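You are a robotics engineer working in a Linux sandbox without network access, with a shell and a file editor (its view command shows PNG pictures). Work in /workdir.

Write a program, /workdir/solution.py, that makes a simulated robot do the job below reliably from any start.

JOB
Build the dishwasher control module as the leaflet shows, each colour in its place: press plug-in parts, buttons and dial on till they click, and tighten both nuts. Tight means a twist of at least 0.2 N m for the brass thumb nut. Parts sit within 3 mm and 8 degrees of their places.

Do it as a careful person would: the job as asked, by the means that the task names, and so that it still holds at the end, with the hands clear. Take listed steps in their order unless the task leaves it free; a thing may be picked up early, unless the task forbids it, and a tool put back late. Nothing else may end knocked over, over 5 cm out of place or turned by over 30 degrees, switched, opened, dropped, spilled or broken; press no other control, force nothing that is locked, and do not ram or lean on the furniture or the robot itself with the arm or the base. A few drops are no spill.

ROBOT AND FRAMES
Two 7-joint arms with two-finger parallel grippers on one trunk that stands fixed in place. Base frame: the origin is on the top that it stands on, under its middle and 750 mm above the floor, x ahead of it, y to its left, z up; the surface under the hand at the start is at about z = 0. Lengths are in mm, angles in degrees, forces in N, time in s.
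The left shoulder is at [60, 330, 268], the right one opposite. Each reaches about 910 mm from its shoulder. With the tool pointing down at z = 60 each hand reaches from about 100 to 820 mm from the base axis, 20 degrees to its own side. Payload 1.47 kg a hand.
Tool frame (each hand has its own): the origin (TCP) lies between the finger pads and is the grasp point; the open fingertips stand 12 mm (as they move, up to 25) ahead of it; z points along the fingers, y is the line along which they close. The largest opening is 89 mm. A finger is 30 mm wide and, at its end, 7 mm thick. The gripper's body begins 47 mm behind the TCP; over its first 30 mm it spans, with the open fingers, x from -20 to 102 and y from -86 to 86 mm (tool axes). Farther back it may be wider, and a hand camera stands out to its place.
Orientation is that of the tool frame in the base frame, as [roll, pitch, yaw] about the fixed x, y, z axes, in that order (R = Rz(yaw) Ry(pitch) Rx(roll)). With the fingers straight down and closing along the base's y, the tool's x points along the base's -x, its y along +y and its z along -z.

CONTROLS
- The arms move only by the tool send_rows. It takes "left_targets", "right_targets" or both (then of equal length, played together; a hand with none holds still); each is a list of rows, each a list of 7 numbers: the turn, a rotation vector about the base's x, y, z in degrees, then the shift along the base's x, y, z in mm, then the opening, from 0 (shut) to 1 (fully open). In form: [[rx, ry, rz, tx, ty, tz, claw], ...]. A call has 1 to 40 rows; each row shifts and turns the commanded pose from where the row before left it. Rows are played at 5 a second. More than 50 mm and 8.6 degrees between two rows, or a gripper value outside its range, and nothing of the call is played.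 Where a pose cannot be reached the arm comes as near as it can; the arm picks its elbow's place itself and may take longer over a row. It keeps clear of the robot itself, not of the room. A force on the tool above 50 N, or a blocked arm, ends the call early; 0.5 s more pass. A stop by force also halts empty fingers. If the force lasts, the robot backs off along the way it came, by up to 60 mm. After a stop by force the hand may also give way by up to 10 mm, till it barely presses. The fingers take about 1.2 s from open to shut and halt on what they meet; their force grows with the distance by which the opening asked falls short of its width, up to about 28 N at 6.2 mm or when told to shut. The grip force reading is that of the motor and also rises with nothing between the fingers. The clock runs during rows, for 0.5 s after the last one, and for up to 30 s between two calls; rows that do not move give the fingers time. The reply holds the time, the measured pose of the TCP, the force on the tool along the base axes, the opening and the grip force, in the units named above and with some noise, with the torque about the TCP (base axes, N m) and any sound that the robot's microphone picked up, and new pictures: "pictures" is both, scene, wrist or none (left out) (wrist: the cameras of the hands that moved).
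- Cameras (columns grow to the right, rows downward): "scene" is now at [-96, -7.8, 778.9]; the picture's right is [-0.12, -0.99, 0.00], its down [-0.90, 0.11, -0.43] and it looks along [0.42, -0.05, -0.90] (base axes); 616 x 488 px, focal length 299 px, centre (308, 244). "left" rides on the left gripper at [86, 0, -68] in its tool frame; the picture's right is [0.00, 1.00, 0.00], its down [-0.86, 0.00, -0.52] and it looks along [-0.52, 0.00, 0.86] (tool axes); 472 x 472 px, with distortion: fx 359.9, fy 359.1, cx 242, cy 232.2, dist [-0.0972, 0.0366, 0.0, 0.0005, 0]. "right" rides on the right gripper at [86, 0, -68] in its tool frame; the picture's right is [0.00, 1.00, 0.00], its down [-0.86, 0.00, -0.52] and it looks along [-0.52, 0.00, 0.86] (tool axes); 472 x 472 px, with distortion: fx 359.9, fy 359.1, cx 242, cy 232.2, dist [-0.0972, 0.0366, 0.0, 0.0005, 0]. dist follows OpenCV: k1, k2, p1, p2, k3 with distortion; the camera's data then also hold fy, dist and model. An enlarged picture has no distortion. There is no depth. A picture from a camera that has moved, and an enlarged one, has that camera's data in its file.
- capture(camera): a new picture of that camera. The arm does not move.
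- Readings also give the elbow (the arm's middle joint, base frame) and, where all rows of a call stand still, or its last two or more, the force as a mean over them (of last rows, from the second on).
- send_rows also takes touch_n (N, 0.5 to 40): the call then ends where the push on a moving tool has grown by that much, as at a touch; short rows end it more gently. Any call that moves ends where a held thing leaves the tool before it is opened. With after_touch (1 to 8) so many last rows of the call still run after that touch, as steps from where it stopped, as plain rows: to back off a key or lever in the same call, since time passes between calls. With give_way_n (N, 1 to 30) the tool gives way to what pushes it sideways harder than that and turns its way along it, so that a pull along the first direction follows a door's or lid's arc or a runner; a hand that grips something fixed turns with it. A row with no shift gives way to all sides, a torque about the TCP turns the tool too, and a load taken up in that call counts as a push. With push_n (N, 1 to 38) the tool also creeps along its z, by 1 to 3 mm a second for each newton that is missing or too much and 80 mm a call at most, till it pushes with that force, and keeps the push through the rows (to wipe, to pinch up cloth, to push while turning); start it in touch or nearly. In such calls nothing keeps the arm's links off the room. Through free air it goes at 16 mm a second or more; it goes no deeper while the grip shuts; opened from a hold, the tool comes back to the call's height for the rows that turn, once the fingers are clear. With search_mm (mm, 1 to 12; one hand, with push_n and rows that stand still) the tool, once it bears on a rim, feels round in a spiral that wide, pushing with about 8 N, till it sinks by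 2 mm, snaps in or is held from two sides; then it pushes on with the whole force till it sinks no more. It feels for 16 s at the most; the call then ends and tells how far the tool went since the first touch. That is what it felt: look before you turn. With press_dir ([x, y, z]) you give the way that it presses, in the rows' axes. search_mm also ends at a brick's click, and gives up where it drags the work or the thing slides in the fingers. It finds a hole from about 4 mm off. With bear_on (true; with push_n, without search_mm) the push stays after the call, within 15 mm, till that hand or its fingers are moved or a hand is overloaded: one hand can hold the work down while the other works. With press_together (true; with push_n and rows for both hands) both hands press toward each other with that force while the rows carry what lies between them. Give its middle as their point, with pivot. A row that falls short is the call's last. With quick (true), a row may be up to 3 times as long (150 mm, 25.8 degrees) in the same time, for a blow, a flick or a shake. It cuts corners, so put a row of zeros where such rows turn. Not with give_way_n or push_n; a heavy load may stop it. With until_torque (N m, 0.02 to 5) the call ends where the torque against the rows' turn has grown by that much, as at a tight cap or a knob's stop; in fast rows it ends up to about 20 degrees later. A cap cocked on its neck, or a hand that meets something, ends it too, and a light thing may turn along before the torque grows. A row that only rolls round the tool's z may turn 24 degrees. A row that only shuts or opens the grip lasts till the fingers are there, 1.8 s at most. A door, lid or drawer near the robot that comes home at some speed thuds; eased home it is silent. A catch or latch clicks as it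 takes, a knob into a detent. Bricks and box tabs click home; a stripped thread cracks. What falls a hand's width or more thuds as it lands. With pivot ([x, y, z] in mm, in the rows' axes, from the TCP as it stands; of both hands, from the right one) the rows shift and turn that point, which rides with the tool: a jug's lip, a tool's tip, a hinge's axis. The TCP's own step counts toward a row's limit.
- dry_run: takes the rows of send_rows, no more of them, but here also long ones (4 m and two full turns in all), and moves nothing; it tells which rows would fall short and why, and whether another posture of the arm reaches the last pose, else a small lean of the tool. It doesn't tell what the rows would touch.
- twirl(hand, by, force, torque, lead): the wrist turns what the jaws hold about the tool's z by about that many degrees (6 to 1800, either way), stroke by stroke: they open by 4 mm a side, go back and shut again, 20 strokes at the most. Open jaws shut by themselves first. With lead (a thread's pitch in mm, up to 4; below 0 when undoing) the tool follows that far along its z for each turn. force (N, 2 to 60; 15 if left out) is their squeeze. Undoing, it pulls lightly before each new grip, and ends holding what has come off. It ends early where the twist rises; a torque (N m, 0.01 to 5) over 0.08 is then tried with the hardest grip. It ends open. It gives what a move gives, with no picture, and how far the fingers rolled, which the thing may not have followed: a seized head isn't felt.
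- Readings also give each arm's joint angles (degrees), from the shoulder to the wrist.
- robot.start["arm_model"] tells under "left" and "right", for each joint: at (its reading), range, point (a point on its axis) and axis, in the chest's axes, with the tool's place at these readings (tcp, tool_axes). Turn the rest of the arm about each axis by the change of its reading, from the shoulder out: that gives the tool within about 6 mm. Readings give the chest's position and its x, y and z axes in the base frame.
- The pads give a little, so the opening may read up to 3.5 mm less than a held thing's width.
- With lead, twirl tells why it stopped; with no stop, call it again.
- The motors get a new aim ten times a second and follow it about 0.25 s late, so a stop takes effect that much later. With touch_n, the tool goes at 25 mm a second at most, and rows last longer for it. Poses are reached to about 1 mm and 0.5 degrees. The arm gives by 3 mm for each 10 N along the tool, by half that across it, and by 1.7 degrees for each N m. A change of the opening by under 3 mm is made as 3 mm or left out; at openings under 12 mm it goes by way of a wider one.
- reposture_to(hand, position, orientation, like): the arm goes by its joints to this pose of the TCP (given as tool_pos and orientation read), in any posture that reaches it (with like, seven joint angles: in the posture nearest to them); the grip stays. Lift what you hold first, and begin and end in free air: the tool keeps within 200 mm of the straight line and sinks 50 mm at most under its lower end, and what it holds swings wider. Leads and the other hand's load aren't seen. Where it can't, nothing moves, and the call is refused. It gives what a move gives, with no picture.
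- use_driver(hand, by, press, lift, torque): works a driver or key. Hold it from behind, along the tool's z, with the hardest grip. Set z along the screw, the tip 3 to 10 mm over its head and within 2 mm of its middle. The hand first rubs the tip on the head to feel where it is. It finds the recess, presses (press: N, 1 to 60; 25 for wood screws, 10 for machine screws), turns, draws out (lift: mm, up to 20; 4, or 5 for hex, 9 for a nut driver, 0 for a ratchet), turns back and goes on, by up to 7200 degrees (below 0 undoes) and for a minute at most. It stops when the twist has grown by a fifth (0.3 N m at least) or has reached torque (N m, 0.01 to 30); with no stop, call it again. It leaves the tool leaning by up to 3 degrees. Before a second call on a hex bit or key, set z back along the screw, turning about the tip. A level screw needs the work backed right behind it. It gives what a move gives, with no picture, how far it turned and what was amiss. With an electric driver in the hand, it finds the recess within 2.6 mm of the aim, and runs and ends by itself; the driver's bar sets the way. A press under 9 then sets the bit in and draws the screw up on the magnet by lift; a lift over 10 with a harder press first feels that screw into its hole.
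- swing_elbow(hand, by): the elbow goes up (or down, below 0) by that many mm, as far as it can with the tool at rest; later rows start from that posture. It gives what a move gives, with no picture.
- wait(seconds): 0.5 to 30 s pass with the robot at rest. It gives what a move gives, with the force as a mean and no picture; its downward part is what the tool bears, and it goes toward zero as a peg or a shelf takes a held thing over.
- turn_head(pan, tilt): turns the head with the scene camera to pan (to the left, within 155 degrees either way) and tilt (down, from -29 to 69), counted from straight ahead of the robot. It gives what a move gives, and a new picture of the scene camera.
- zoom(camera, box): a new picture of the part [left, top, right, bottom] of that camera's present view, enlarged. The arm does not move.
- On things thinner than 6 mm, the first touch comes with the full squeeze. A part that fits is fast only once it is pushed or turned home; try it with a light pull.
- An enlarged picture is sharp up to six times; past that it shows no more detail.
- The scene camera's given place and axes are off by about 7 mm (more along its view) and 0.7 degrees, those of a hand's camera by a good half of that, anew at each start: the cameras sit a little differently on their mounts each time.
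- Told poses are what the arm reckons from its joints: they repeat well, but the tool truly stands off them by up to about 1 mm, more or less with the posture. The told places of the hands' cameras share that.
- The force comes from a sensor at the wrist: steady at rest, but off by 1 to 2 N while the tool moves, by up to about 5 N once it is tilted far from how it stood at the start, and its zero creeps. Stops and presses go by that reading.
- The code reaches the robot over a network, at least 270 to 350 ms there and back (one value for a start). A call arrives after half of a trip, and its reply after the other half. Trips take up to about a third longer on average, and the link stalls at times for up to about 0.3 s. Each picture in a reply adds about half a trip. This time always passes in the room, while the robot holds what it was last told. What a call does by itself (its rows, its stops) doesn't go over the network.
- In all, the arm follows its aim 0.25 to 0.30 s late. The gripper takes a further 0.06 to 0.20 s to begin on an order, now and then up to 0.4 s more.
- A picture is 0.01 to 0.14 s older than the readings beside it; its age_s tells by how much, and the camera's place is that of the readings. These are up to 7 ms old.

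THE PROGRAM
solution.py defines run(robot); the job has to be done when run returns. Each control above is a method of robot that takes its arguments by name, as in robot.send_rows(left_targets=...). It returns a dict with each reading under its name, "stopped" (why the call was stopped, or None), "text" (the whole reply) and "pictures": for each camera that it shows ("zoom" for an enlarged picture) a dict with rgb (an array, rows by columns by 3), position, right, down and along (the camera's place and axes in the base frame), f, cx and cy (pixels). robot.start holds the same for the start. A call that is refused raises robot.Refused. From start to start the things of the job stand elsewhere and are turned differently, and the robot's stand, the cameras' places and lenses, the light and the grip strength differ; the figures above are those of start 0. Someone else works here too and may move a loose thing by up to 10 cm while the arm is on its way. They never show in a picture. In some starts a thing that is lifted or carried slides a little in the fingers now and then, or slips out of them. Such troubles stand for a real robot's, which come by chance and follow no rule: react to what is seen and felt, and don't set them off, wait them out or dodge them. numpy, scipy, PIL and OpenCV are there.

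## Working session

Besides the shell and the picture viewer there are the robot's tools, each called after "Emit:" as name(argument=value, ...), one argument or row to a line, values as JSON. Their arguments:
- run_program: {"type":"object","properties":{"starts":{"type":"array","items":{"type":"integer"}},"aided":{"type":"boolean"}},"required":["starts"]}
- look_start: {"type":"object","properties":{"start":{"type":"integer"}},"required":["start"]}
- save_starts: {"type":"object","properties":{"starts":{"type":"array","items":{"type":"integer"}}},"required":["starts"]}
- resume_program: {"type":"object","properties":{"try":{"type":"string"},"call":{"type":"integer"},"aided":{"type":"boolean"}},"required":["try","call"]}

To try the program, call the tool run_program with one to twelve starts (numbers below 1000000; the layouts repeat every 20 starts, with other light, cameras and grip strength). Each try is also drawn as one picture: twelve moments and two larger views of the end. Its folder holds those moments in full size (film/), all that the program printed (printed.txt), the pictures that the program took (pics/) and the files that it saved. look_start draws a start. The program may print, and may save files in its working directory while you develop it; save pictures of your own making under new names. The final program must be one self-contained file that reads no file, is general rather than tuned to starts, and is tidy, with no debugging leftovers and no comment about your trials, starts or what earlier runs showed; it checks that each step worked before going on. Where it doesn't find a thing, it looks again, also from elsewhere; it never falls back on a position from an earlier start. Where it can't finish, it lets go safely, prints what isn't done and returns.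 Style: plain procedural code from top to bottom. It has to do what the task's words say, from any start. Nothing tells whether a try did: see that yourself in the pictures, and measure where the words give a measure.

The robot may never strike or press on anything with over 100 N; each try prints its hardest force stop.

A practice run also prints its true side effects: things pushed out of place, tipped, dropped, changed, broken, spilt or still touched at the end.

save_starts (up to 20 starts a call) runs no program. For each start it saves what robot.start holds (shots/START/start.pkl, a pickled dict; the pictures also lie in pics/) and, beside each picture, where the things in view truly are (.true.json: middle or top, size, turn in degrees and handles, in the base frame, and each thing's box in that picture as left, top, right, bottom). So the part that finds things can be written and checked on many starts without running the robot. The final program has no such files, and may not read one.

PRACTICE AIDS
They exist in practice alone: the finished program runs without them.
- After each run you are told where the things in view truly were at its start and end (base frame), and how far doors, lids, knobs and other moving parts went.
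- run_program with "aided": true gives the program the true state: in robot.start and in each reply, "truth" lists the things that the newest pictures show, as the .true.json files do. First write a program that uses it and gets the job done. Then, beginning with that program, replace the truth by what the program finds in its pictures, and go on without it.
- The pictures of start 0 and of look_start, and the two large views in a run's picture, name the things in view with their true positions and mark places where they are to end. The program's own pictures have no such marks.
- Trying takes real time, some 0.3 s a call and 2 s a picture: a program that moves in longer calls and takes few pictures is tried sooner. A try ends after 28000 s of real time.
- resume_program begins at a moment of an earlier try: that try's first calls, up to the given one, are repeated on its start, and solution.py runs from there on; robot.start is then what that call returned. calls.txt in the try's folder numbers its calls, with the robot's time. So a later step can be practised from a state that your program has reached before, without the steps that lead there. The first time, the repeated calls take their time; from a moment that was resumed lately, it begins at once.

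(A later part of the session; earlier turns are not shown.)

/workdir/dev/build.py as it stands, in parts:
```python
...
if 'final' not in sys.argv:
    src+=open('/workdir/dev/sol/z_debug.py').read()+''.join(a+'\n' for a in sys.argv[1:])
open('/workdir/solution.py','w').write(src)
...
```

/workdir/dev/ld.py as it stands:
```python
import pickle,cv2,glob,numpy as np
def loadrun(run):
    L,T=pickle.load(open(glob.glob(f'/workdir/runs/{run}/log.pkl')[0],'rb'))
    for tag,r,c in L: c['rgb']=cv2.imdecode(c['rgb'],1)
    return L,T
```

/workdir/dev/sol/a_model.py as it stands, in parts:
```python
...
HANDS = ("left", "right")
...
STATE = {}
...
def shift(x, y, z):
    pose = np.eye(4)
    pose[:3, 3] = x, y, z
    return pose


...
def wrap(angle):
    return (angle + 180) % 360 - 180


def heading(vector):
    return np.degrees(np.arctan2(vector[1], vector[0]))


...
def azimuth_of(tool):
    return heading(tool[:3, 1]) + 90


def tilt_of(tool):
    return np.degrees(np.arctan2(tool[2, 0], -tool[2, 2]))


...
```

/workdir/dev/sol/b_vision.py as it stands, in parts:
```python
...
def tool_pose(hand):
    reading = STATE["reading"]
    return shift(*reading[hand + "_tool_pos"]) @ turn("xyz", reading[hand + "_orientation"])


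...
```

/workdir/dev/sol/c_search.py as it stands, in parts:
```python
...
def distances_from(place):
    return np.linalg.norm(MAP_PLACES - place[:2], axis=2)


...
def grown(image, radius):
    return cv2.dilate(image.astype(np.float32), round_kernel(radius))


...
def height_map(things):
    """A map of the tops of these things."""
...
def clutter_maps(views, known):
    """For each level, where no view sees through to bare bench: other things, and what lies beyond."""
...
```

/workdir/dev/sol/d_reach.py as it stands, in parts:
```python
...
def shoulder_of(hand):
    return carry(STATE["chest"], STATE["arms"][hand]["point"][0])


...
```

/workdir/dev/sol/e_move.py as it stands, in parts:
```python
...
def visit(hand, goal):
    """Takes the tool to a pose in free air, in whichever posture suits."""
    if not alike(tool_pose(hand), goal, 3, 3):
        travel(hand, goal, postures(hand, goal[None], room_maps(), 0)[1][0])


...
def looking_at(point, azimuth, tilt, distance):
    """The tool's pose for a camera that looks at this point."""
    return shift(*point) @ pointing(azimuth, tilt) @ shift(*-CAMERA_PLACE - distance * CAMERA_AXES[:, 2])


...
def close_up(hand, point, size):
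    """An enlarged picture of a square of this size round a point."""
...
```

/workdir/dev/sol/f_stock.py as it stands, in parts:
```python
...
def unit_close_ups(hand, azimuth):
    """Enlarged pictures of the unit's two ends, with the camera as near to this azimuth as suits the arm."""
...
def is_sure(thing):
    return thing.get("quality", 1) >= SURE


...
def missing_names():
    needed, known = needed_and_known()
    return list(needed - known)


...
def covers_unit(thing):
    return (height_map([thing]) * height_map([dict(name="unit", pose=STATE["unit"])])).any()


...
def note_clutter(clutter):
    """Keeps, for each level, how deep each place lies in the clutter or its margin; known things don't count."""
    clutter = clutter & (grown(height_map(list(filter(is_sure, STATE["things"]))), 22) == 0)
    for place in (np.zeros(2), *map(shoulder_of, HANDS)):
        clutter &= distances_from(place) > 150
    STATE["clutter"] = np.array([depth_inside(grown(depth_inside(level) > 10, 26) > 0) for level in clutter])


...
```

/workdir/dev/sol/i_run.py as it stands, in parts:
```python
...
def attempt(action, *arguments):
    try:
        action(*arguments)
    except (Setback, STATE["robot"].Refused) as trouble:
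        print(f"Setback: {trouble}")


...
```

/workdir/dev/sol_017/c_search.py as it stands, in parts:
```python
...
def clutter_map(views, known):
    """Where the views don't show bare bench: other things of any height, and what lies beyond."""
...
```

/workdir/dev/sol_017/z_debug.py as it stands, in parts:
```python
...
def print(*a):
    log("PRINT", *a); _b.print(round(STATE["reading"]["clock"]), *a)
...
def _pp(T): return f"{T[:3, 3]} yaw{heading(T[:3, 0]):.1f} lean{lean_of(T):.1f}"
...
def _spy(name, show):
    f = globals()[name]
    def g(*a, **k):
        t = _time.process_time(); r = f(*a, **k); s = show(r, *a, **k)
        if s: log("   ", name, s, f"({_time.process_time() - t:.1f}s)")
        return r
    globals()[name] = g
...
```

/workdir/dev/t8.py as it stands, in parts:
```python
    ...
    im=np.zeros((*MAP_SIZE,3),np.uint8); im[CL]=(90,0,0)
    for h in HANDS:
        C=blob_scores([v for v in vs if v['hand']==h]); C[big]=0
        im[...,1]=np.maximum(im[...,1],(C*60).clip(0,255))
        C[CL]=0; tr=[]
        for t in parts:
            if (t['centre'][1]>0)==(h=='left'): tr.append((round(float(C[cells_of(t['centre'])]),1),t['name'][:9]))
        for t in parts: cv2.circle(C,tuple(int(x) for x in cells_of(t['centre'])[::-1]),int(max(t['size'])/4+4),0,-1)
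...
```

```bash
cd /workdir/dev/sol; cat h_fit.py i_run.py z_debug.py
```

```text
# ---------------------------------------------------------------------------------------------
# Fitting
# ---------------------------------------------------------------------------------------------

TIGHT_TORQUE = .3


def add_to_unit(step):
    """Counts the step as done, and its thing as a piece of the unit."""
    x, y, z = (inverse(STATE["unit"]) @ seat_of(step))[:3, 3]
    solids = [(a + x, b + y, width, depth, low + z, high + z, rounded)
              for a, b, width, depth, low, high, rounded in spec_of(step[0])["solids"]]
    STATE["built"] = dict(size=STATE["built"]["size"], solids=STATE["built"]["solids"] + solids)
    STATE["steps"].pop(0)


def check_hold(view):
    """Measures how the load sits in the fingers: it may have slid down, and a large one may have swung."""
    load, tool = STATE["load"], view["tool"]
    shape, expected, axes = shape_of(load["name"]), tool @ load["hold"], tool[:3, :3]
    if is_small(load["name"]):
        fits = [refine(view, shape, expected, (1, .3, .2, 0, 0, 0), axes)]
        fits += [refine(view, shape, raised(expected, -slide), (.05, .3, 1, 0, 0, 0), axes) for slide in (3, 5, 7, 9)]
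    else:
        fits = [refine(view, shape, expected, (1, .3, .2, 1, 1, 1), axes)]
        guesses = [nudged(expected, np.r_[0, 0, 0, 0, swing, 0], axes) for swing in range(-20, 21, 4)]
        fits += [refine(view, shape, start, (2, .3, 2, 1, 8, 1), axes)
                 for start in likely_placings(view, shape, guesses, 9, 1, axes.T[::2])[:5]]
    quality, pose = best_of([(fits[0][0] + .03, fits[0][1]), *fits[1:]], expected)
    if quality > .35:
        load["hold"] = inverse(tool) @ pose
    if not alike(tool @ load["hold"], expected, 20, 15):
        raise Setback(f"the {load['name']} has swung in the fingers")


def check_seat(view, step):
    """Measures where the unit stands by the surroundings of a seat."""
    name, x, y, _ = step
    nearby = [solid for solid in STATE["built"]["solids"]
              if abs(solid[0] - x) < solid[2] / 2 + 70 and abs(solid[1] - y) < solid[3] / 2 + 70]
    width, depth, height = spec_of(name)["size"]
    along, _, ahead = STATE["load"]["hold"][:3, 3]
    view["screens"].append(box(along, 0, width + 2, depth + 2, ahead - height / 2 - 1, ahead + height / 2 + 1))
    shape = make_shape([(a - x, b - y, *rest) for a, b, *rest in nearby], 2)
    quality, pose = fit_flat(view, shape, STATE["unit"] @ shift(x, y, 0), 6, (-1.5, 0, 1.5), slack=(9, 9, 0, 0, 0, 1))
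    if quality < .33:
        STATE["stale"] = True
        raise Setback("the housing isn't where it was")
    STATE["unit"] = pose @ shift(-x, -y, 0)


def carry_to_seat(step):
    """Takes the load to above its seat; gives the turn at which it is to go in."""
    load = STATE["load"]
    plan = plan_seating(load["hand"], step, load["hold"], load["width"], room_maps())
    if plan["cost"] >= BARRED:
        raise Setback(f"the seat of the {step[0]} can't be reached")
    travel(load["hand"], raised(plan["tool"], HOVER), plan["joints"])
    return plan["angle"]


def seated_tool(step, angle):
    return seat_of(step) @ turn("z", angle) @ inverse(STATE["load"]["hold"])


def height_over(hand, tool):
    return tool_pose(hand)[2, 3] - tool[2, 3]


def lay_in(step):
    """Lowers the board or the fascia over the studs, going on where it only brushes them."""
    hand = STATE["load"]["hand"]
    carry_to_seat(step)
    check_hold(photograph(hand))
    go(hand, raised(seated_tool(step, 0), 52), 15)
    go(hand, raised(seated_tool(step, 0), 46))
    for _ in range(5):
        glide(hand, raised(seated_tool(step, 0), -4), 1.5, touch_n=5)
        check_hold(photograph(hand))
        if abs(height_over(hand, seated_tool(step, 0))) < 2.5:
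            let_go(6)
            add_to_unit(step)
            lift(hand, HOVER)
            return
    glide(hand, raised(seated_tool(step, 0), HOVER), 10)
    raise Setback(f"the {step[0]} didn't go down over the studs")


def start_in(step, leeway):
    """Lowers a small part until it is within the leeway of its seat."""
    hand, angle = STATE["load"]["hand"], carry_to_seat(step)
    for _ in range(3):
        go(hand, raised(seated_tool(step, angle), 32), 25)
        view = close_up(hand, seat_of(step)[:3, 3] + 10 * UP, 110)
        check_hold(view)
        check_seat(view, step)
        tool = seated_tool(step, angle)
        go(hand, raised(tool, 14), 10)
        STATE["clicked"] = False
        glide(hand, raised(tool, 9), 2.5, touch_n=3) and glide(hand, raised(tool, -5), 1, touch_n=3)
        if height_over(hand, tool) > leeway:
            play(hand, np.zeros((2, 6)), push_n=8 if step[0] == "nut" else 14, search_mm=3)
        if STATE["clicked"] or height_over(hand, tool) <= leeway:
            return
        lift(hand, 20)
    raise Setback(f"the {step[0]} didn't find its seat")


def press_with_fingertips(hand, step):
    """Presses on a part that sits in its seat but hasn't clicked."""
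    top = seat_of(step)[:3, 3] + UP * spec_of(step[0])["size"][2] / 2
    tool = shift(*top) @ pointing(azimuth_of(tool_pose(hand))) @ shift(0, 0, -tip_length(0))
    go(hand, raised(tool, 14), 15)
    set_jaws(hand, 0)
    glide(hand, raised(tool, -3), 1, touch_n=3)
    for force in (31, 37, 37):
        if not STATE["clicked"]:
            push(hand, force, 10)


def press_in(step):
    """Presses a plug-in part, a button cap or the dial home until it clicks."""
    hand = STATE["load"]["hand"]
    start_in(step, 3.5)
    for force in (22,) if step in PLUG_INS else (14, 22):
        if not STATE["clicked"]:
            push(hand, force)
    push(hand, 1, 6)
    let_go(3)
    try:
        if not STATE["clicked"]:
            lift(hand, 25)
            press_with_fingertips(hand, step)
    finally:
        add_to_unit(step)
        if not STATE["clicked"]:
            STATE["faults"].append(f"the {step[0]} is in its place but didn't click")
    lift(hand, HOVER)


def roll(hand, angle, rate, **options):
    """Rolls the tool about its fingers' line; gives how far it went and whether it was stopped."""
    before, count = tool_pose(hand), int(np.ceil(abs(angle) / rate))
    reply = play(hand, [np.r_[before[:3, 2] * angle / count, 0, 0, 0]] * count, **options)
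    return angle + wrap(azimuth_of(before) - azimuth_of(tool_pose(hand)) - angle), bool(reply["stopped"])


def regrip_nut(hand, start, sunk):
    """Lets go of a nut, rolls back to the start of the stroke and grips it again, so much lower."""
    set_jaws(hand, PARTS["nut"]["size"][0] + 8)
    back = (azimuth_of(start) - azimuth_of(tool_pose(hand)) + 30) % 360 - 30
    if back > 8:
        roll(hand, -back, 23)
    go(hand, raised(start, -sunk))
    set_jaws(hand, 0)


def twist_on(hand):
    return -np.dot(STATE["reading"][hand + "_wrist_torque"], tool_pose(hand)[:3, 2])


def screw_on(step):
    """Starts a nut on its stud, runs it down stroke by stroke and tightens it."""
    hand = STATE["load"]["hand"]
    start_in(step, THREAD_LENGTH + 1.3)
    push(hand, 4, 5)
    room, tool = room_maps(), tool_pose(hand)
    wrist = joints_of(hand)[6] * STATE["arms"][hand]["axis"][0][2]
    stroke = max(clear_roll(hand, tool, wrist, 1, room), 24)
    back = min(clear_roll(hand, tool, wrist, -1, room), 168 - stroke)
    tips = step[3] + THREAD_LENGTH + PARTS["nut"]["bare"] + 1
    start = shift(*tool[:2, 3], tips + tip_length(opening_of(hand))) @ pointing(azimuth_of(tool) + back)
    STATE["load"] = None
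    add_to_unit(step)
    fault = "a nut is on its stud but isn't tight"
    STATE["faults"].append(fault)
    turns, full = 0, THREAD_LENGTH / THREAD_PITCH
    while turns < full + 4:
        rolled, snug = roll(hand, stroke, 23 if turns + stroke / 360 < full - .7 else 6, until_torque=.12)
        turns, stroke, back = turns + rolled / 360, stroke + back, 0
        regrip_nut(hand, start, min(turns, full) * THREAD_PITCH)
        if snug:
            slack = twist_on(hand)
            rolled, tight = roll(hand, min(stroke, 58), 1.5, until_torque=TIGHT_TORQUE)
            if turns > full - 1.5 and (tight or twist_on(hand) - slack > .8 * TIGHT_TORQUE):
                STATE["faults"].remove(fault)
                break
            turns += rolled / 360
            regrip_nut(hand, start, min(turns, full) * THREAD_PITCH)
        play(hand, [(0, 0, 0, 0, 0, -1)])
    set_jaws(hand, PARTS["nut"]["size"][0] + 8)
    lift(hand, HOVER)
# ---------------------------------------------------------------------------------------------
# The job
# ---------------------------------------------------------------------------------------------

ROUNDS_PER_STEP = 16


def begin(robot):
    start = robot.start
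    chest = shift(*start["chest position"])
    chest[:3, :3] = np.transpose(start["chest axes"])
    STATE.clear()
    STATE.update(robot=robot, reading=start, arms=start["arm_model"], chest=chest, out=set(HANDS), load=None,
                 claw=dict.fromkeys(HANDS, 1.), mount={hand: np.eye(4) for hand in HANDS}, calibrated=False,
                 unit=None, built=dict(LARGE["housing"]), things=[], trays=[],
                 stale=True, surveys=0, steps=list(STEPS), failures=[], faults=[], clicked=False,
                 homes={}, fallen={}, refusals=[])
    note_clutter(np.array([MAP_PLACES[..., 0] > 400] * len(CLUTTER_LEVELS)))
    STATE["lens"] = {hand: make_view(hand, start["pictures"][hand]) for hand in HANDS}
    for hand, lens in STATE["lens"].items():
        lens["on_tool"] = inverse(lens["tool"]) @ lens["told"]
        glide(hand, at_level(tool_pose(hand), OPEN_LEVEL))


def work_on(step):
    """One round of work on a step: fits its thing, or gets it nearer to where it can be fitted."""
    name = step[0]
    if STATE["load"]:
        set_down()
    if STATE["stale"] or all(thing["name"] != name for thing in STATE["things"]):
        take_stock()
    things = [thing for thing in STATE["things"] if thing["name"] == name]
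    if not things:
        STATE["things"] = []
        raise Setback(f"the {name} wasn't found")
    strays = [thing for thing in STATE["things"] if is_small(thing["name"]) and covers_unit(thing)]
    thing = min(strays or things, key=lambda thing: (not is_sure(thing), lean_of(thing["pose"])))
    if name in STATE["fallen"] and not is_small(name) and alike(thing["pose"], seat_of(step), 3, 1.5):
        forget(thing)
        add_to_unit(step)
        return
    STATE["handicaps"] = seating_handicaps(step) if is_small(name) else dict.fromkeys(HANDS, 0)
    if not is_small(name) and not covers_unit(thing):
        grip = plan_next_grip(thing, step)
        measure_unit(grip["hand"], azimuth_of(grip["sequel"]["tool"]))
    grip = hover_over(thing, step)
    take(grip)
    if grip["aim"] != "fit":
        set_down()
    elif not is_small(name):
        lay_in(step)
    elif name == "nut":
        screw_on(step)
    else:
        press_in(step)


def attempt(action, *arguments):
    try:
        action(*arguments)
    except (Setback, STATE["robot"].Refused) as trouble:
        print(f"Setback: {trouble}")


def run(robot):
    begin(robot)
    rounds = Counter()
    while STATE["steps"] and rounds[STATE["steps"][0]] < ROUNDS_PER_STEP:
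        rounds[STATE["steps"][0]] += 1
        attempt(work_on, STATE["steps"][0])
    for action in (set_down, set_down, lower_and_let_go):
        if STATE["load"]:
            attempt(action)
    for hand in list(STATE["out"]):
        attempt(park, hand)
    undone = STATE["faults"] + [f"the {step[0]} isn't fitted" for step in STATE["steps"]]
    print("Not done: " + "; ".join(undone) if undone else "The module is built.")


# ---- dev only
import time as _time, pickle as _pickle, builtins as _b, traceback as _tb
np.set_printoptions(precision=1, suppress=True, linewidth=250)
def log(*a):
    with open("log.txt", "a") as f: f.write(f"{STATE.get('reading', {}).get('clock', 0):7.1f} " + " ".join(str(x) for x in a) + "\n")
def print(*a):
    log("PRINT", *a); _b.print(round(STATE["reading"]["clock"]), *a)
def _pt(T): return f"{T[:3, 3]} az{azimuth_of(T):.0f} t{tilt_of(T):.1f}"
def _pp(T): return f"{T[:3, 3]} yaw{heading(T[:3, 0]):.1f} lean{lean_of(T):.1f}"
def _tw(T): return np.r_[T[:3, 3], Rotation.from_matrix(T[:3, :3]).as_rotvec(degrees=True)]
_N = [0]; _PICS = []
_call = call
def call(control, **a):
    _N[0] += 1
    try: r = _call(control, **a)
    except Exception as e:
        _N[0] -= not isinstance(e, Setback)
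        log(f"#{_N[0]}", control, "EXC", type(e).__name__, str(e)[:200], {k: np.round(v) for k, v in a.items() if k in ("position", "like")})
        if isinstance(e, Setback): log("    at", [_pt(tool_pose(h)) for h in STATE["out"]], STATE["reading"].get("stopped"), STATE["reading"].get("heard"))
        raise
    if control == "dry_run":
        _N[0] -= 1; log("    dry", "NO" if "no clear" in r["text"] else "ok"); return r
    h = a.get("hand") or ("left" if "left_targets" in a else "right" if "right_targets" in a else None)
    if h:
        o = {k: v for k, v in a.items() if k in ("touch_n", "push_n", "search_mm", "until_torque")}
        extra = f"j{np.round(joints_of(h))} like{np.round(a['like'])}" if "like" in a else f"F{r[h + '_force']} Tz{r[h + '_wrist_torque'][2]}"
        log(f"#{_N[0]}", h[0], control[:4], len(a.get(h + "_targets", [])), o or "", _pt(tool_pose(h)), extra, "o", r[h + "_opening"], r.get("heard") or "", "STOP " + r["stopped"][:75] if r["stopped"] else "")
    for c in r.get("pictures", {}).values():
        c = dict(c); c["rgb"] = cv2.imencode(".jpg", c["rgb"], [cv2.IMWRITE_JPEG_QUALITY, 97, cv2.IMWRITE_JPEG_SAMPLING_FACTOR, cv2.IMWRITE_JPEG_SAMPLING_FACTOR_444])[1]
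        st = {k: STATE[k] for k in ("mount", "unit", "trays", "load", "steps", "calibrated", "things", "fallen", "built")}; st["built"] = {k: st["built"][k] for k in ("size", "solids")}
        with open("pics.pkl", "ab") as f: _pickle.dump((_N[0], a["camera"], {k: v for k, v in STATE["reading"].items() if k not in ("pictures", "text", "arm_model")}, c, st), f)
        log(f"#{_N[0]}", control, a["camera"])
    return r
def _spy(name, show):
    f = globals()[name]
    def g(*a, **k):
        t = _time.process_time(); r = f(*a, **k); s = show(r, *a, **k)
        if s: log("   ", name, s, f"({_time.process_time() - t:.1f}s)")
        return r
    globals()[name] = g
_spy("identify", lambda r, v, p, *a: f"{np.round(p[:2])} -> " + (f"{r['name']} q{r['quality']:.2f} {_pp(r['pose'])}" if r else "None"))
_spy("surety", lambda r, n, v, q, p: f"{n} {q:.2f} {r:.2f} {_pp(p)}")
_spy("find_large", lambda r, n, v: f"{n} " + (_pp(r) if r is not None else "None"))
_spy("calibrate", lambda r, h, *a: f"{h} q{r[0]:.2f} {_pp(r[1])} mount {_tw(STATE['mount'][h])}")
_spy("plan_grip", lambda r, t, *a: f"{t['name']} cost {r['cost']:.1f} " + (f"{r['hand']} {r['aim']} gap{r['gap']} {_pt(r['tool'])}" if "hand" in r else ""))
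_spy("plan_setting_down", lambda r, l: f"cost {r['cost']:.1f} " + (_pt(r["tool"]) if "hand" in r else ""))
_spy("measure_unit", lambda r, *a: _pp(STATE["unit"]))
_spy("add_to_unit", lambda r, s: f"DONE {s} clicked {STATE['clicked']}")
_spy("seated_tool", lambda r, *a: _pt(r))
_Q = []
_fit_flat = fit_flat
def fit_flat(*a, **k):
    r = _fit_flat(*a, **k); _Q.append(r[0]); return r
_refine = refine; _R = []
def refine(*a, **k):
    r = _refine(*a, **k); _R.append(r); return r
_check_hold = check_hold
def check_hold(view):
    _R.clear(); old = STATE["load"]["hold"]
    try: _check_hold(view)
    finally:
        d = lambda p: _tw(inverse(view["tool"]) @ p @ inverse(old) @ shift(*old[:3, 3])) - np.r_[old[:3, 3], 0, 0, 0]
        s = best_of(_R[1:], _R[0][1]); log("    check_hold", STATE["load"]["name"], f"q{_R[0][0]:.2f}", d(_R[0][1]), f"slid q{s[0]:.2f}", d(s[1]))
_check_seat = check_seat
def check_seat(view, step):
    old = seat_of(step)
    try: _check_seat(view, step)
    finally: log("    check_seat", step[0], f"q{_Q[-1]:.2f}", _tw(inverse(old) @ seat_of(step))[[0, 1, 5]])
_spy("look_again", lambda r, h, t, e: None if is_small(t["name"]) else f"{t['name']} q{_Q[-1]:.2f} {_pp(t['pose'])}")
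_work_on = work_on
def work_on(step):
    log("== ROUND", step)
    if step[0] == STOP_AT or STATE["reading"]["clock"] > CAP: raise KeyboardInterrupt
    _work_on(step)
_run = run
STOP_AT = None; CAP = 2200
def run(robot):
    try: _run(robot)
    except KeyboardInterrupt: pass
    except Exception: log(_tb.format_exc()); _b.print(_tb.format_exc()[-600:])
```

```bash
cd /workdir/dev; cat mock.py; echo ------; cat off.py; echo ------; cat t21.py; echo -----; cat t33.py; echo ----; cat lg.sh; cat ed.py; ls ../runs | tail -15; python3 build.py
```

```text
# planner-only mock: real survey pictures for the clutter, true poses for the things, ideal kinematics
import sys,glob,time,pickle,json; sys.path.insert(0,'/workdir/dev')
for f in sorted(glob.glob('/workdir/dev/sol/[a-y]_*.py')): exec(compile(open(f).read(),f,'exec'))
from ld import loadrun
np.set_printoptions(precision=0,suppress=True,linewidth=200)
def nm(n):
    for k in ('relay','fuse','buzzer','display','nut','dial'):
        if k in n: return k
    if 'plug' in n: return n.split()[0]+' plug'
    if 'cap' in n: return n.split()[0]+' cap'
class Robot:
    class Refused(Exception): pass
    def __init__(s,start): s.start=start; s.r=dict(start); s.n=Counter()
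    def put(s,h,T,q):
        q,short=solve_arm(h,T[None],np.array([q],float)); T=arm_frames(h,q)[0][0]
        s.r=dict(s.r); s.r[h+'_tool_pos']=T[:3,3]; s.r[h+'_orientation']=Rotation.from_matrix(T[:3,:3]).as_euler('xyz',degrees=True); s.r[h+'_joint angles']=q[0]; s.r['stopped']=None; return s.r
    def reposture_to(s,hand,position,orientation,like):
        s.n['repost']+=1; s.n[f'z{int(position[2]//50*50)}']+=1; return s.put(hand,shift(*position)@turn('xyz',orientation),like)
    def dry_run(s,**k): return dict(text="")
    def send_rows(s,left_targets=None,right_targets=None,**k):
        h='left' if left_targets else 'right'; T=tool_pose(h); s.n['rows']+=1
        for row in left_targets or right_targets: T=nudged(T,np.r_[row[3:6],row[:3]],np.eye(3))
        s.r[h+'_opening']=max(row[6]*88.7,W[0])
        return s.put(h,T,joints_of(h))
W=[0]
_take=take
def take(g):
    W[0]=g['width']; _take(g); print('  ',g['thing']['name'],g['hand'],g['aim'],f"c{g['cost']:.0f} gap{g['gap']}",g['tool'][:3,3],f"az{azimuth_of(g['tool']):.0f} t{tilt_of(g['tool']):.0f}",joints_of(g['hand'])) if g['aim']!='fit' or g['cost']>8 or not is_small(g['thing']['name']) else 0
_psd=plan_setting_down
def plan_setting_down(l):
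    g=_psd(l); print('      down',f"c{g['cost']:.0f}",g['tool'][:3,3],f"az{azimuth_of(g['tool']):.0f} t{tilt_of(g['tool']):.0f}",g['joints']); return g
def look_again(*a): pass
def measure_unit(hand,az): visit(hand, looking_at(STATE["unit"][:3, 3], az, 15, 340) @ shift(20, 0, 0))
def take_stock(): raise KeyboardInterrupt
def fit(step):
    h=STATE['load']['hand']; a=carry_to_seat(step); go(h,seated_tool(step,a))
    if step[0]=='nut':
        w=joints_of(h)[6]*STATE["arms"][h]["axis"][0][2]; print('   nut',h,tool_pose(h)[:3,3],[clear_roll(h,tool_pose(h),w,k,room_maps()) for k in (1,-1)],joints_of(h))
    let_go(3); add_to_unit(step); lift(h,HOVER)
lay_in=screw_on=press_in=fit
for s in map(int,sys.argv[1:]):
    t0=time.time(); print('start',s)
    R=Robot(pickle.load(open(f'/workdir/shots/{s}/start.pkl','rb'))); begin(R)
    L,T=loadrun(f'012_start{s}'); D=pickle.load(open(f'/workdir/dev/cache/{s}.pkl','rb')); STATE['mount']=pickle.load(open('/workdir/dev/mounts.pkl','rb'))[s]
    keep=STATE['reading']; vs=[]
    for tag,r,c in L:
        if tag=='survey': STATE['reading']=r; vs.append(make_view(min(HANDS,key=lambda h:np.linalg.norm(np.array(r[h+'_tool_pos'])-c['position'])),c))
    STATE['reading']=keep
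    STATE["homes"]={n:D[n] for n in("board","fascia")}; STATE.update(unit=D['housing'],trays=[dict(name='tray',pose=p) for p in D['trays']],things=[dict(name=n,pose=D[n]) for n in('board','fascia')],stale=False)
    STATE['clutter']=clutter_map(vs,grown(height_map(STATE['things']+STATE['trays']+[dict(name='unit',pose=STATE['unit'])]),16)>0)
    for t in T:
        if 'centre' in t and nm(t['name']) and max(t.get('size',[99]))<50:
            n=nm(t['name']); P=shift(*t['centre'])@turn('z',t['yaw'])
            if t['tilt']>45: P=P@turn('x',90)
            else: P=P@turn('x',t['tilt'])
            STATE['things'].append(dict(name=n,pose=settled(n,P) if t['tilt']<5 or t['tilt']>85 else P))
    for thing in STATE["things"]: STATE["clutter"] &= grown(height_map([thing]), 22) == 0
    for place in (np.zeros(2), *map(shoulder_of, HANDS)): STATE["clutter"] &= distances_from(place) > 150
    if missing_names(): print('missing',missing_names())
    k=0
    while STATE['steps'] and k<45:
        k+=1
        if STATE['steps'][0][0] in missing_names() and all(t['name']!=STATE['steps'][0][0] for t in STATE['things']): add_to_unit(STATE['steps'][0]); continue
        attempt(work_on,STATE['steps'][0])
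    print(dict(R.n),len(STATE['steps']),round(time.time()-t0))
------
import sys,glob,time,pickle; sys.path.insert(0,'/workdir/dev')
for f in sorted(glob.glob('/workdir/dev/sol/[a-y]_*.py')): exec(compile(open(f).read(),f,'exec'))
from ld import loadrun; from sheet import sheet
np.set_printoptions(precision=2,suppress=True,linewidth=200)
def reset(): STATE.update(mount={h:np.eye(4) for h in HANDS},things=[],trays=[])
def V(r,c):
    STATE['reading']=r
    h=min(HANDS,key=lambda h:np.linalg.norm(np.array(r[h+'_tool_pos'])-c['position']))
    return make_view(h,c)
def draw(v,shape,pose,txt='',k=1):
    im=cv2.resize(v['rgb'][:,:,::-1].astype(np.uint8),None,fx=k,fy=k); P,_=visible_edges(v,shape,pose)
    for u,w in (project(v,carry(pose,P))+.5)*k-.5: cv2.circle(im,(int(u*16),int(w*16)),18,(255,0,255),-1,cv2.LINE_AA,4)
    cv2.putText(im,txt,(5,24),0,.8,(0,0,255),2); return im
def tw(T): return np.r_[T[:3,3],Rotation.from_matrix(T[:3,:3]).as_rotvec(degrees=True)]
ALL=sorted({n for n,*_ in PLUG_INS+NUTS+KNOBS})
def setup(s,L,fast=True):
    M=pickle.load(open('/workdir/dev/mounts.pkl','rb')); STATE['mount']=M[s]
    import os
    f=f'/workdir/dev/cache/{s}.pkl'; os.makedirs('/workdir/dev/cache',exist_ok=True)
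    if not os.path.exists(f):
        vs=[V(r,c) for tag,r,c in L if tag=='survey']; D={}
        D['trays']=[fit_large('tray',vs,g,3)[1] for sc,g in rough_places('tray',vs) if sc>.45]
        for n in ('housing','board','fascia'):
            D[n]=max(((sc*q,p) for sc,g in rough_places(n,vs) for q,p in [fit_large(n,vs,shift(0,0,8*(n!='housing'))@g,12)]),key=lambda e:e[0])[1]
        pickle.dump(D,open(f,'wb'))
    D=pickle.load(open(f,'rb')); STATE['trays']=D['trays']; return D
def pics(run):
    out=[]
    with open(f'/workdir/runs/{run}/pics.pkl','rb') as f:
        while True:
            try: out.append(pickle.load(f))
            except EOFError: return {p[0]:p for p in out}
def view_of(p):
    n,cam,r,c,st=p; STATE.update(st); STATE['reading']=r
    c=dict(c,rgb=cv2.imdecode(c['rgb'],1)); return make_view(cam,c)
def plain(v,txt='',size=None):
    im=v['rgb'][:,:,::-1].astype(np.uint8).copy(); cv2.putText(im,txt,(5,30),0,1,(0,0,255),2)
    return cv2.resize(im,(size,size),interpolation=cv2.INTER_AREA) if size else im
def grid(ims,cols,size=300,out='/workdir/dev/s1.png'):
    ims=[cv2.resize(i,(size,size),interpolation=cv2.INTER_AREA) for i in ims]; ims+=[0*ims[0]]*(-len(ims)%cols)
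    cv2.imwrite(out,np.vstack([np.hstack(ims[k:k+cols]) for k in range(0,len(ims),cols)]))
def idlog(run):
    import re; out=[]; n=None
    for l in open(f'/workdir/runs/{run}/log.txt'):
        m=re.search(r'#(\d+) zoom',l)
        if m: n=int(m[1])
        m=re.search(r'identify \[([^]]*)\] -> (.*) \(',l)
        if m: out.append((n,np.array(m[1].split(),float),m[2]))
    return out
------
exec(open('/workdir/dev/off.py').read())
def nm(n):
    for k in ('relay','fuse','buzzer','display','nut','dial'):
        if k in n: return k
    if 'plug' in n: return n.split()[0]+' plug'
    if 'cap' in n: return n.split()[0]+' cap'
def feats(v,th):
    name,pose=th['name'],th['pose']; pr=match_edges(v,shape_of(name),pose,.8)
    good=pr['strength']*np.exp(-(pr['miss']/max(.6*pr['scale'],1.2))**2)
    off=pr['pixels']-project(v,pose[:3,3]); ang=np.degrees(np.arctan2(off[:,1],off[:,0]))
    # outline points only
    hull=cv2.convexHull(pr['pixels'].astype(np.float32)); d=np.array([cv2.pointPolygonTest(hull,tuple(map(float,p)),True) for p in pr['pixels']]); o=d<1.5*pr['scale']
    sec=lambda m,w:min((good[m&(np.abs(wrap(ang-a))<w)].mean() if (m&(np.abs(wrap(ang-a))<w)).any() else 0) for a in range(0,360,30))
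    m=np.zeros(v['rgb'].shape[:2],np.uint8); cv2.fillConvexPoly(m,hull.astype(np.int32),1); k=int(2*pr['scale'])|1
    inner=cv2.erode(m,np.ones((k,k)))>0; ring=(cv2.dilate(m,np.ones((3*k,3*k)))>0)&~(cv2.dilate(m,np.ones((k,k)))>0)
    c=has_colour(name,v['rgb'])
    return [th['quality'],good[o].mean(),sec(o|True,45),sec(o,45),c[inner].mean(),c[ring].mean()]
out=[]; rng=np.random.default_rng(int(sys.argv[1]))
for s in range(int(sys.argv[1]),10,2):
    L,T=loadrun(f'012_start{s}'); reset(); D=setup(s,L); STATE['trays']=[dict(name='tray',pose=p) for p in D['trays']]
    for k,(tag,r,c) in enumerate(L):
        if tag[0]=='far' and nm(tag[1]['name']):
            v=V(r,c); t=tag[1]; cen=np.array(t['centre'])
            for j in range(4):
                a=rng.uniform(0,6.3); pl=cen[:2]+(rng.normal(0,2,2) if j==0 else rng.uniform(14,26)*np.array([np.cos(a),np.sin(a)]))
                names=ALL if j<2 else [n for n in ALL if n!=nm(t['name'])]
                th=identify(v,pl,names,8)
                if th:
                    ok=any(nm(u['name'])==th['name'] and 'centre' in u and np.linalg.norm(th['pose'][:3,3]-u['centre'])<3 for u in T)
                    out.append((s,k,j,ok,th['name'],lean_of(th['pose']),feats(v,th)))
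                elif j==0: out.append((s,k,j,None,nm(t['name']),t['tilt'],[0]*6))
pickle.dump(out,open(f'/workdir/dev/t21_{sys.argv[1]}.pkl','wb'))
-----
exec(open('/workdir/dev/off.py').read())
import collections
R=[]
for s in map(int,sys.argv[1:]):
    P=pics(f'017_start{s}'); last=None
    for n,p in P.items():
        ld=p[4]['load']
        if not ld or not is_small(ld['name']): continue
        key=ld['origin'][:3,3].round(2).tolist()
        if key==last: continue
        last=key
        v=view_of(p); tool=v['tool']; ax=tool[:3,:3]; sh=shape_of(ld['name']); ex=tool@ld['hold']
        out=[]
        for dz in range(-4,11,1):
            q,po=refine(v,sh,nudged(ex,np.r_[0,0,dz,0,0,0],ax),(1,.3,.01,0,0,0),ax)
            d=(inverse(tool)@po-ld['hold'])[:3,3]; out.append((q,dz,d[0]))
        q0=out[4]; b=max(out)
        R.append((s,n,ld['name'],q0[0],q0[2],b[0],b[1],b[2]))
pickle.dump(R,open(f'/tmp/t33_{sys.argv[1]}.pkl','wb'))
----
#!/bin/bash
# lg.sh RUN from to : compact log between robot times
awk -v a=$2 -v b=$3 '$1>=a && $1<=b' /workdir/runs/$1/log.txt | grep -v "capture\| zoom " | sed 's/ like\[[^]]*\] o/ o/; s/STOP stopped in row \([0-9]*\) ([a-z]* hand): the force on the tool changed.*/TOUCH\1/; s/  */ /g; s/ ([0-9.]*s)//; s/'"'"'//g; s/ Tz-\?0.0[0-2]\? / /' | cut -c1-${4:-170}
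def sub(f,a,b):
    import glob
    f=glob.glob('/workdir/dev/sol/'+f+'_*')[0]
    s=open(f).read(); assert s.count(a)==1,(f,s.count(a),a); open(f,'w').write(s.replace(a,b))
def redef(f,name,new):
    import glob,re
    f=glob.glob('/workdir/dev/sol/'+f+'_*')[0]
    s=open(f).read(); m=re.search(r'^def '+name+r'\(.*?(?=\n\n\n|\n?\Z)',s,re.S|re.M); assert m,name
    open(f,'w').write(s[:m.start()]+new.strip('\n')+s[m.end():])
015_start13
015_start4
016_start0
017_start0
017_start11
017_start13
017_start14
017_start15
017_start16
017_start17
017_start18
017_start19
017_start2
017_start4
017_start7
2015 lines; longest 120
```

```bash
cd /workdir/dev; python3 - <<'E'
s=open('mock.py').read()
s=s.replace("""    STATE['clutter']=clutter_map(vs,grown(height_map(STATE['things']+STATE['trays']+[dict(name='unit',pose=STATE['unit'])]),16)>0)
""","""    CL=clutter_maps(vs,grown(height_map(STATE['things']+STATE['trays']+[dict(name='unit',pose=STATE['unit'])]),16)>0)
""")
s=s.replace("""    for thing in STATE["things"]: STATE["clutter"] &= grown(height_map([thing]), 22) == 0
    for place in (np.zeros(2), *map(shoulder_of, HANDS)): STATE["clutter"] &= distances_from(place) > 150
""","""    note_clutter(CL)
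""")
s=s.replace("""def measure_unit(hand,az): visit(hand, looking_at(STATE["unit"][:3, 3], az, 15, 340) @ shift(20, 0, 0))""","""def close_up(*a): pass
def measure_unit(hand,az): unit_close_ups(hand,az)""")
s=s.replace("""    k=0
""","""    for h in HANDS:
        for a in (-80,0,80):
            az=heading(STATE["unit"][:3, 3] - shoulder_of(h))+a; attempt(unit_close_ups,h,az); print('  calib',h,f"{wrap(az):.0f}->{wrap(azimuth_of(tool_pose(h))):.0f} t{tilt_of(tool_pose(h)):.0f}",end='')
    print()
    k=0
""")
open('mock.py','w').write(s)
s=open('sol/z_debug.py').read()
s=s.replace('CAP = 2200','CAP = 3200')
s=s.replace('''_Q = []''','''_spy("fit_from_two_sides", lambda r, v, o, n, p: f"{n} q{r[0]:.2f} {_pp(r[1])}")
_spy("find_on_unit", lambda r, n: f"{n} " + str([(round(t["quality"], 2), _pp(t["pose"])) for t in STATE["things"] if t["name"] == n and covers_unit(t)]))
_spy("take_stock", lambda r: f"missing {missing_names()} doubtful {[(t['name'], t['pose'][:3, 3]) for t in STATE['things'] if not is_sure(t)]}")
_Q = []''')
open('sol/z_debug.py','w').write(s)
E
export OMP_NUM_THREADS=1; (timeout 560 python3 mock.py 0 1 2 3 4 > /tmp/m0.txt 2>&1 &  timeout 560 python3 mock.py 5 6 7 8 9 > /tmp/m1.txt 2>&1; wait); cat /tmp/m0.txt /tmp/m1.txt | grep -v "  down\| tip c[0-9] \| tip c1[0-9] " | cut -c1-220
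```

```text
start 0
missing ['red cap', 'green cap', 'dial']
  calib left -146->-146 t15  calib left -66->-66 t15  calib left 14->14 t15  calib right -33->-33 t15  calib right 47->47 t15  calib right 127->127 t15
   board right fit c12 gap8 [249. 291.  43.] az0 t-0 [73. 41.  0. 75. -0. 64. 73.]
   blue plug left move c47 gap5 [164. 270.  30.] az181 t45 [  63.  -30.  -54.  160.   -8.   83. -152.]
   fascia right fit c2 gap8 [ 284. -476.   62.] az-88 t-0 [-33. -36.   0. 163.  -0.  54.  55.]
   nut right [ 341. -188.   78.] [168, 48] [  27.  -13.   -0.  159.   -0.   34. -101.]
   nut right [166. -62.  78.] [168, 60] [ 68. -19.  -0. 164.  -0.  35. -91.]
{'rows': 206, 'repost': 68, 'z300': 4, 'z200': 9, 'z250': 3, 'z100': 47, 'z150': 5} 0 30
start 1
  calib left -146->-146 t15  calib left -66->-66 t15  calib left 14->14 t15  calib right -33->-33 t15  calib right 47->47 t15  calib right 127->127 t15
   board right fit c18 gap8 [228. 298.  45.] az2 t-15 [71. 47. -1. 65. 16. 75. 64.]
   relay left move c24 gap5 [356. 473.  27.] az46 t0 [-26. -16.  -0. 155.  -0.  41.  20.]
   fascia right fit c1 gap8 [ 275. -463.   62.] az266 t-0 [-32. -40.   0. 165.   0.  55.  62.]
   nut right [156. -75.  78.] [168, 132] [ 69. -23.   0. 167.   0.  36. -22.]
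   nut right [ 363. -139.   78.] [108, 12] [  32.   -5.   -0.  151.    0.   34. -140.]
   green cap right move c27 gap5 [ 407. -301.   30.] az227 t-15 [ 30. -22. -33. 160.  -1.  28. 133.]
{'rows': 265, 'repost': 91, 'z300': 7, 'z200': 9, 'z250': 26, 'z100': 41, 'z150': 7, 'z400': 1} 0 41
start 2
  calib left -149->-149 t15  calib left -69->-69 t15  calib left 11->11 t15  calib right -38->-38 t15  calib right 42->42 t15  calib right 122->122 t15
   board right fit c9 gap8 [251. 290.  43.] az-0 t-0 [73. 41.  0. 75. -0. 64. 73.]
   relay left move c24 gap5 [397. 359.  35.] az42 t0 [ -5. -16.   0. 153.   0.  43.  37.]
   fascia right fit c2 gap8 [ 282. -472.   62.] az86 t0 [ -33.  -37.    0.  163.   -0.   54. -119.]
   nut right [ 356. -160.   78.] [120, 12] [  30.   -8.    0.  154.   -0.   34. -140.]
   nut right move c25 gap5 [ 423. -430.   38.] az145 t-15 [ -11.  -16.   -4.  157.  -15.   25. -147.]
   nut left [ 141. -176.   78.] [156, 12] [ 81.  20.  -0. 118.   0.  42. 145.]
   white cap left fit c12 gap5 [ 240. -301.   28.] az-75 t0 [74. 43. -0. 73.  0. 63. -1.]
   green cap right move c31 gap5 [ 421. -289.   30.] az225 t-15 [ -0. -16.   4. 157.  23.  29. 119.]
{'rows': 279, 'repost': 101, 'z300': 12, 'z200': 12, 'z250': 16, 'z100': 53, 'z150': 7, 'z400': 1} 0 47
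start 3
missing ['dial']
  calib left -149->-149 t15  calib left -69->-69 t15  calib left 11->11 t15  calib right -23->-23 t15  calib right 57->57 t15  calib right 137->137 t15
   board right fit c8 gap8 [251. 290.  43.] az0 t0 [73. 41.  0. 75. -0. 64. 73.]
   fuse left move c27 gap5 [368. 203.  35.] az118 t0 [ 22. -17.   0. 153.   0.  43. 140.]
   blue plug right move c51 gap5 [145. 269.  30.] az-56 t-15 [ 78.  26.   1. 105.  16.  39. 124.]
   fascia right fit c2 gap8 [ 266. -455.   62.] az90 t-0 [ -31.  -44.   -0.  167.    0.   57. -121.]
   nut right move c28 gap5 [ 419. -231.   30.] az179 t-15 [  17.  -15.   -1.  159.  -12.   23. -152.]
   nut right [234.  22.  78.] [168, 12] [  64.    1.   -0.  144.    0.   35. -143.]
   nut right [ 222. -194.   78.] [168, 0] [  40.  -42.    0.  178.    0.   43. -149.]
   red cap right move c29 gap5 [ 457. -435.   27.] az17 t0 [-15.  -1.   0. 139.   0.  42. -32.]
{'rows': 309, 'repost': 90, 'z300': 6, 'z200': 12, 'z250': 15, 'z100': 51, 'z150': 6} 0 41
start 4
  calib left -148->-148 t28  calib left -68->-68 t15  calib left 12->12 t15  calib right -6->-6 t15  calib right 74->74 t15  calib right 154->154 t15
   board left fit c17 gap8 [208. 440.  45.] az0 t-15 [-29. -42.   0. 168.  -7.  68. -25.]
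   fascia left fit c21 gap8 [ 229. -324.   62.] az268 t-0 [ 76.  47.  -0.  62.   0.  71. -16.]
   nut left move c25 gap5 [377. -99.  30.] az207 t-15 [ 59.  19.  -1. 113. -20.  49. -81.]
   nut left [137. -44.  78.] [168, 72] [ 78.  -1.   0. 146.   0.  35.  87.]
   nut right [184. 167.  78.] [168, 48] [  76.   20.    0.  118.   -0.   42. -106.]
{'rows': 235, 'repost': 87, 'z300': 16, 'z250': 9, 'z200': 9, 'z100': 44, 'z150': 9} 0 40
start 5
missing ['dial']
  calib left -146->-146 t15  calib left -66->-66 t15  calib left 14->14 t15  calib right -41->-41 t15  calib right 39->39 t15  calib right 119->119 t15
   board right fit c13 gap8 [236. 288.  43.] az-0 t-0 [74. 39. -0. 78.  0. 63. 75.]
   relay left move c24 gap5 [354. 284.  35.] az2 t0 [  9. -25.  -0. 160.   0.  45.  11.]
   fascia right fit c2 gap8 [ 267. -471.   62.] az90 t0 [ -34.  -41.   -0.  165.    0.   56. -124.]
   nut right [ 380. -183.   78.] [96, 12] [  25.   -6.   -0.  152.    0.   34. -142.]
   nut right [ 166. -150.   78.] [168, 12] [  59.  -43.   -0.  179.    0.   44. -142.]
{'rows': 253, 'repost': 86, 'z300': 5, 'z200': 9, 'z250': 14, 'z100': 52, 'z150': 5, 'z400': 1} 0 38
start 6
  calib left -144->-144 t15  calib left -64->-64 t15  calib left 16->16 t15  calib right -25->-25 t15  calib right 55->55 t15  calib right 135->135 t15
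   board right fit c9 gap8 [251. 290.  43.] az0 t0 [73. 41. -0. 75.  0. 64. 73.]
   fuse left move c24 gap5 [376. 256.  35.] az95 t0 [ 13. -18.  -0. 155.  -0.  43. 108.]
   fuse left move c24 gap5 [367. 196.  35.] az77 t0 [ 24. -16.  -0. 153.  -0.  43. 101.]
   fuse left fit c25 gap5 [ 170. -260.   33.] az-60 t0 [79. 31.  0. 93. -0. 56. 19.]
   blue plug left move c27 gap5 [465. 289.  30.] az185 t-15 [   7.   -9.   -1.  153.   -8.   22. -162.]
   fascia right fit c1 gap8 [ 267. -462.   62.] az-88 t-0 [-32. -42.   0. 166.   0.  56.  56.]
   nut right [151. -13.  78.] [168, 60] [ 74. -11.   0. 157.   0.  34. -16.]
   nut right [357. -79.  78.] [132, 0] [  40.    0.    0.  145.   -0.   35. -150.]
{'rows': 273, 'repost': 98, 'z300': 8, 'z200': 8, 'z250': 16, 'z100': 57, 'z150': 9} 0 41
start 7
missing ['dial']
  calib left -150->-150 t15  calib left -70->-70 t15  calib left 10->10 t15  calib right -26->-26 t15  calib right 54->54 t15  calib right 134->134 t15
   board right fit c9 gap8 [251. 291.  43.] az0 t-0 [73. 41. -0. 75.  0. 64. 73.]
   relay left move c34 gap2.5 [487. 281.  30.] az166 t-15 [ 118.   12. -110.  147.   31.   25.  149.]
   fascia right fit c2 gap8 [ 267. -454.   62.] az90 t0 [ -31.  -44.    0.  167.    0.   57. -121.]
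   nut right [ 323. -143.   78.] [168, 132] [ 35. -12.   0. 158.   0.  34. -16.]
   nut right move c31 gap5 [ 416. -302.   31.] az-88 t-15 [ -3. -10.   0. 148.  22.  45.  70.]
   nut right [ 111. -105.   78.] [168, 12] [ 77. -35.  -0. 175.  -0.  40. -18.]
{'rows': 254, 'repost': 83, 'z300': 6, 'z250': 5, 'z200': 9, 'z100': 53, 'z400': 2, 'z150': 8} 0 37
start 8
  calib left -144->-144 t15  calib left -64->-64 t15  calib left 16->16 t15  calib right -34->-34 t15  calib right 46->46 t15  calib right 126->126 t15
   board right fit c9 gap8 [251. 291.  43.] az0 t-0 [73. 41.  0. 75. -0. 64. 73.]
   blue plug left move c29 gap5 [477. 265.  30.] az191 t-15 [   8.   -6.    1.  149.  -13.   23. -148.]
   fascia right fit c1 gap8 [ 277. -473.   62.] az262 t-0 [-33. -38.   0. 164.   0.  54.  65.]
   nut right fit c16 gap5 [ 427. -263.   28.] az210 t0 [ 134.   14. -123.  146.   17.   43.  147.]
   nut right [172. -69.  78.] [168, 132] [ 67. -20.   0. 165.   0.  35. -18.]
   nut right [ 381. -123.   78.] [108, 12] [  33.   -1.    0.  146.   -0.   35. -138.]
{'rows': 230, 'repost': 80, 'z300': 7, 'z200': 10, 'z250': 16, 'z100': 40, 'z150': 6, 'z400': 1} 0 33
start 9
  calib left -154->-154 t15  calib left -74->-74 t15  calib left 6->6 t15  calib right -17->-17 t15  calib right 63->63 t15  calib right 143->143 t15
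   board right fit c30 gap8 [207. 341.  45.] az-0 t-15 [74. 58. -3. 45. 17. 82. 69.]
   fascia right fit c14 gap8 [ 242. -418.   64.] az-87 t-15 [-37. -44.  -1. 166.  12.  69.  44.]
   nut right [163.  19.  78.] [168, 144] [ 73.  -4.   0. 150.   0.  34. -10.]
   nut right [ 220. -189.   78.] [168, 132] [ 41. -41.  -0. 178.  -0.  43. -22.]
   dial right move c24 gap5 [ 382. -505.   35.] az183 t0 [-29. -10.   0. 147.   0.  43. 148.]
{'rows': 277, 'repost': 97, 'z300': 23, 'z250': 15, 'z200': 12, 'z100': 40, 'z150': 7} 0 43
```

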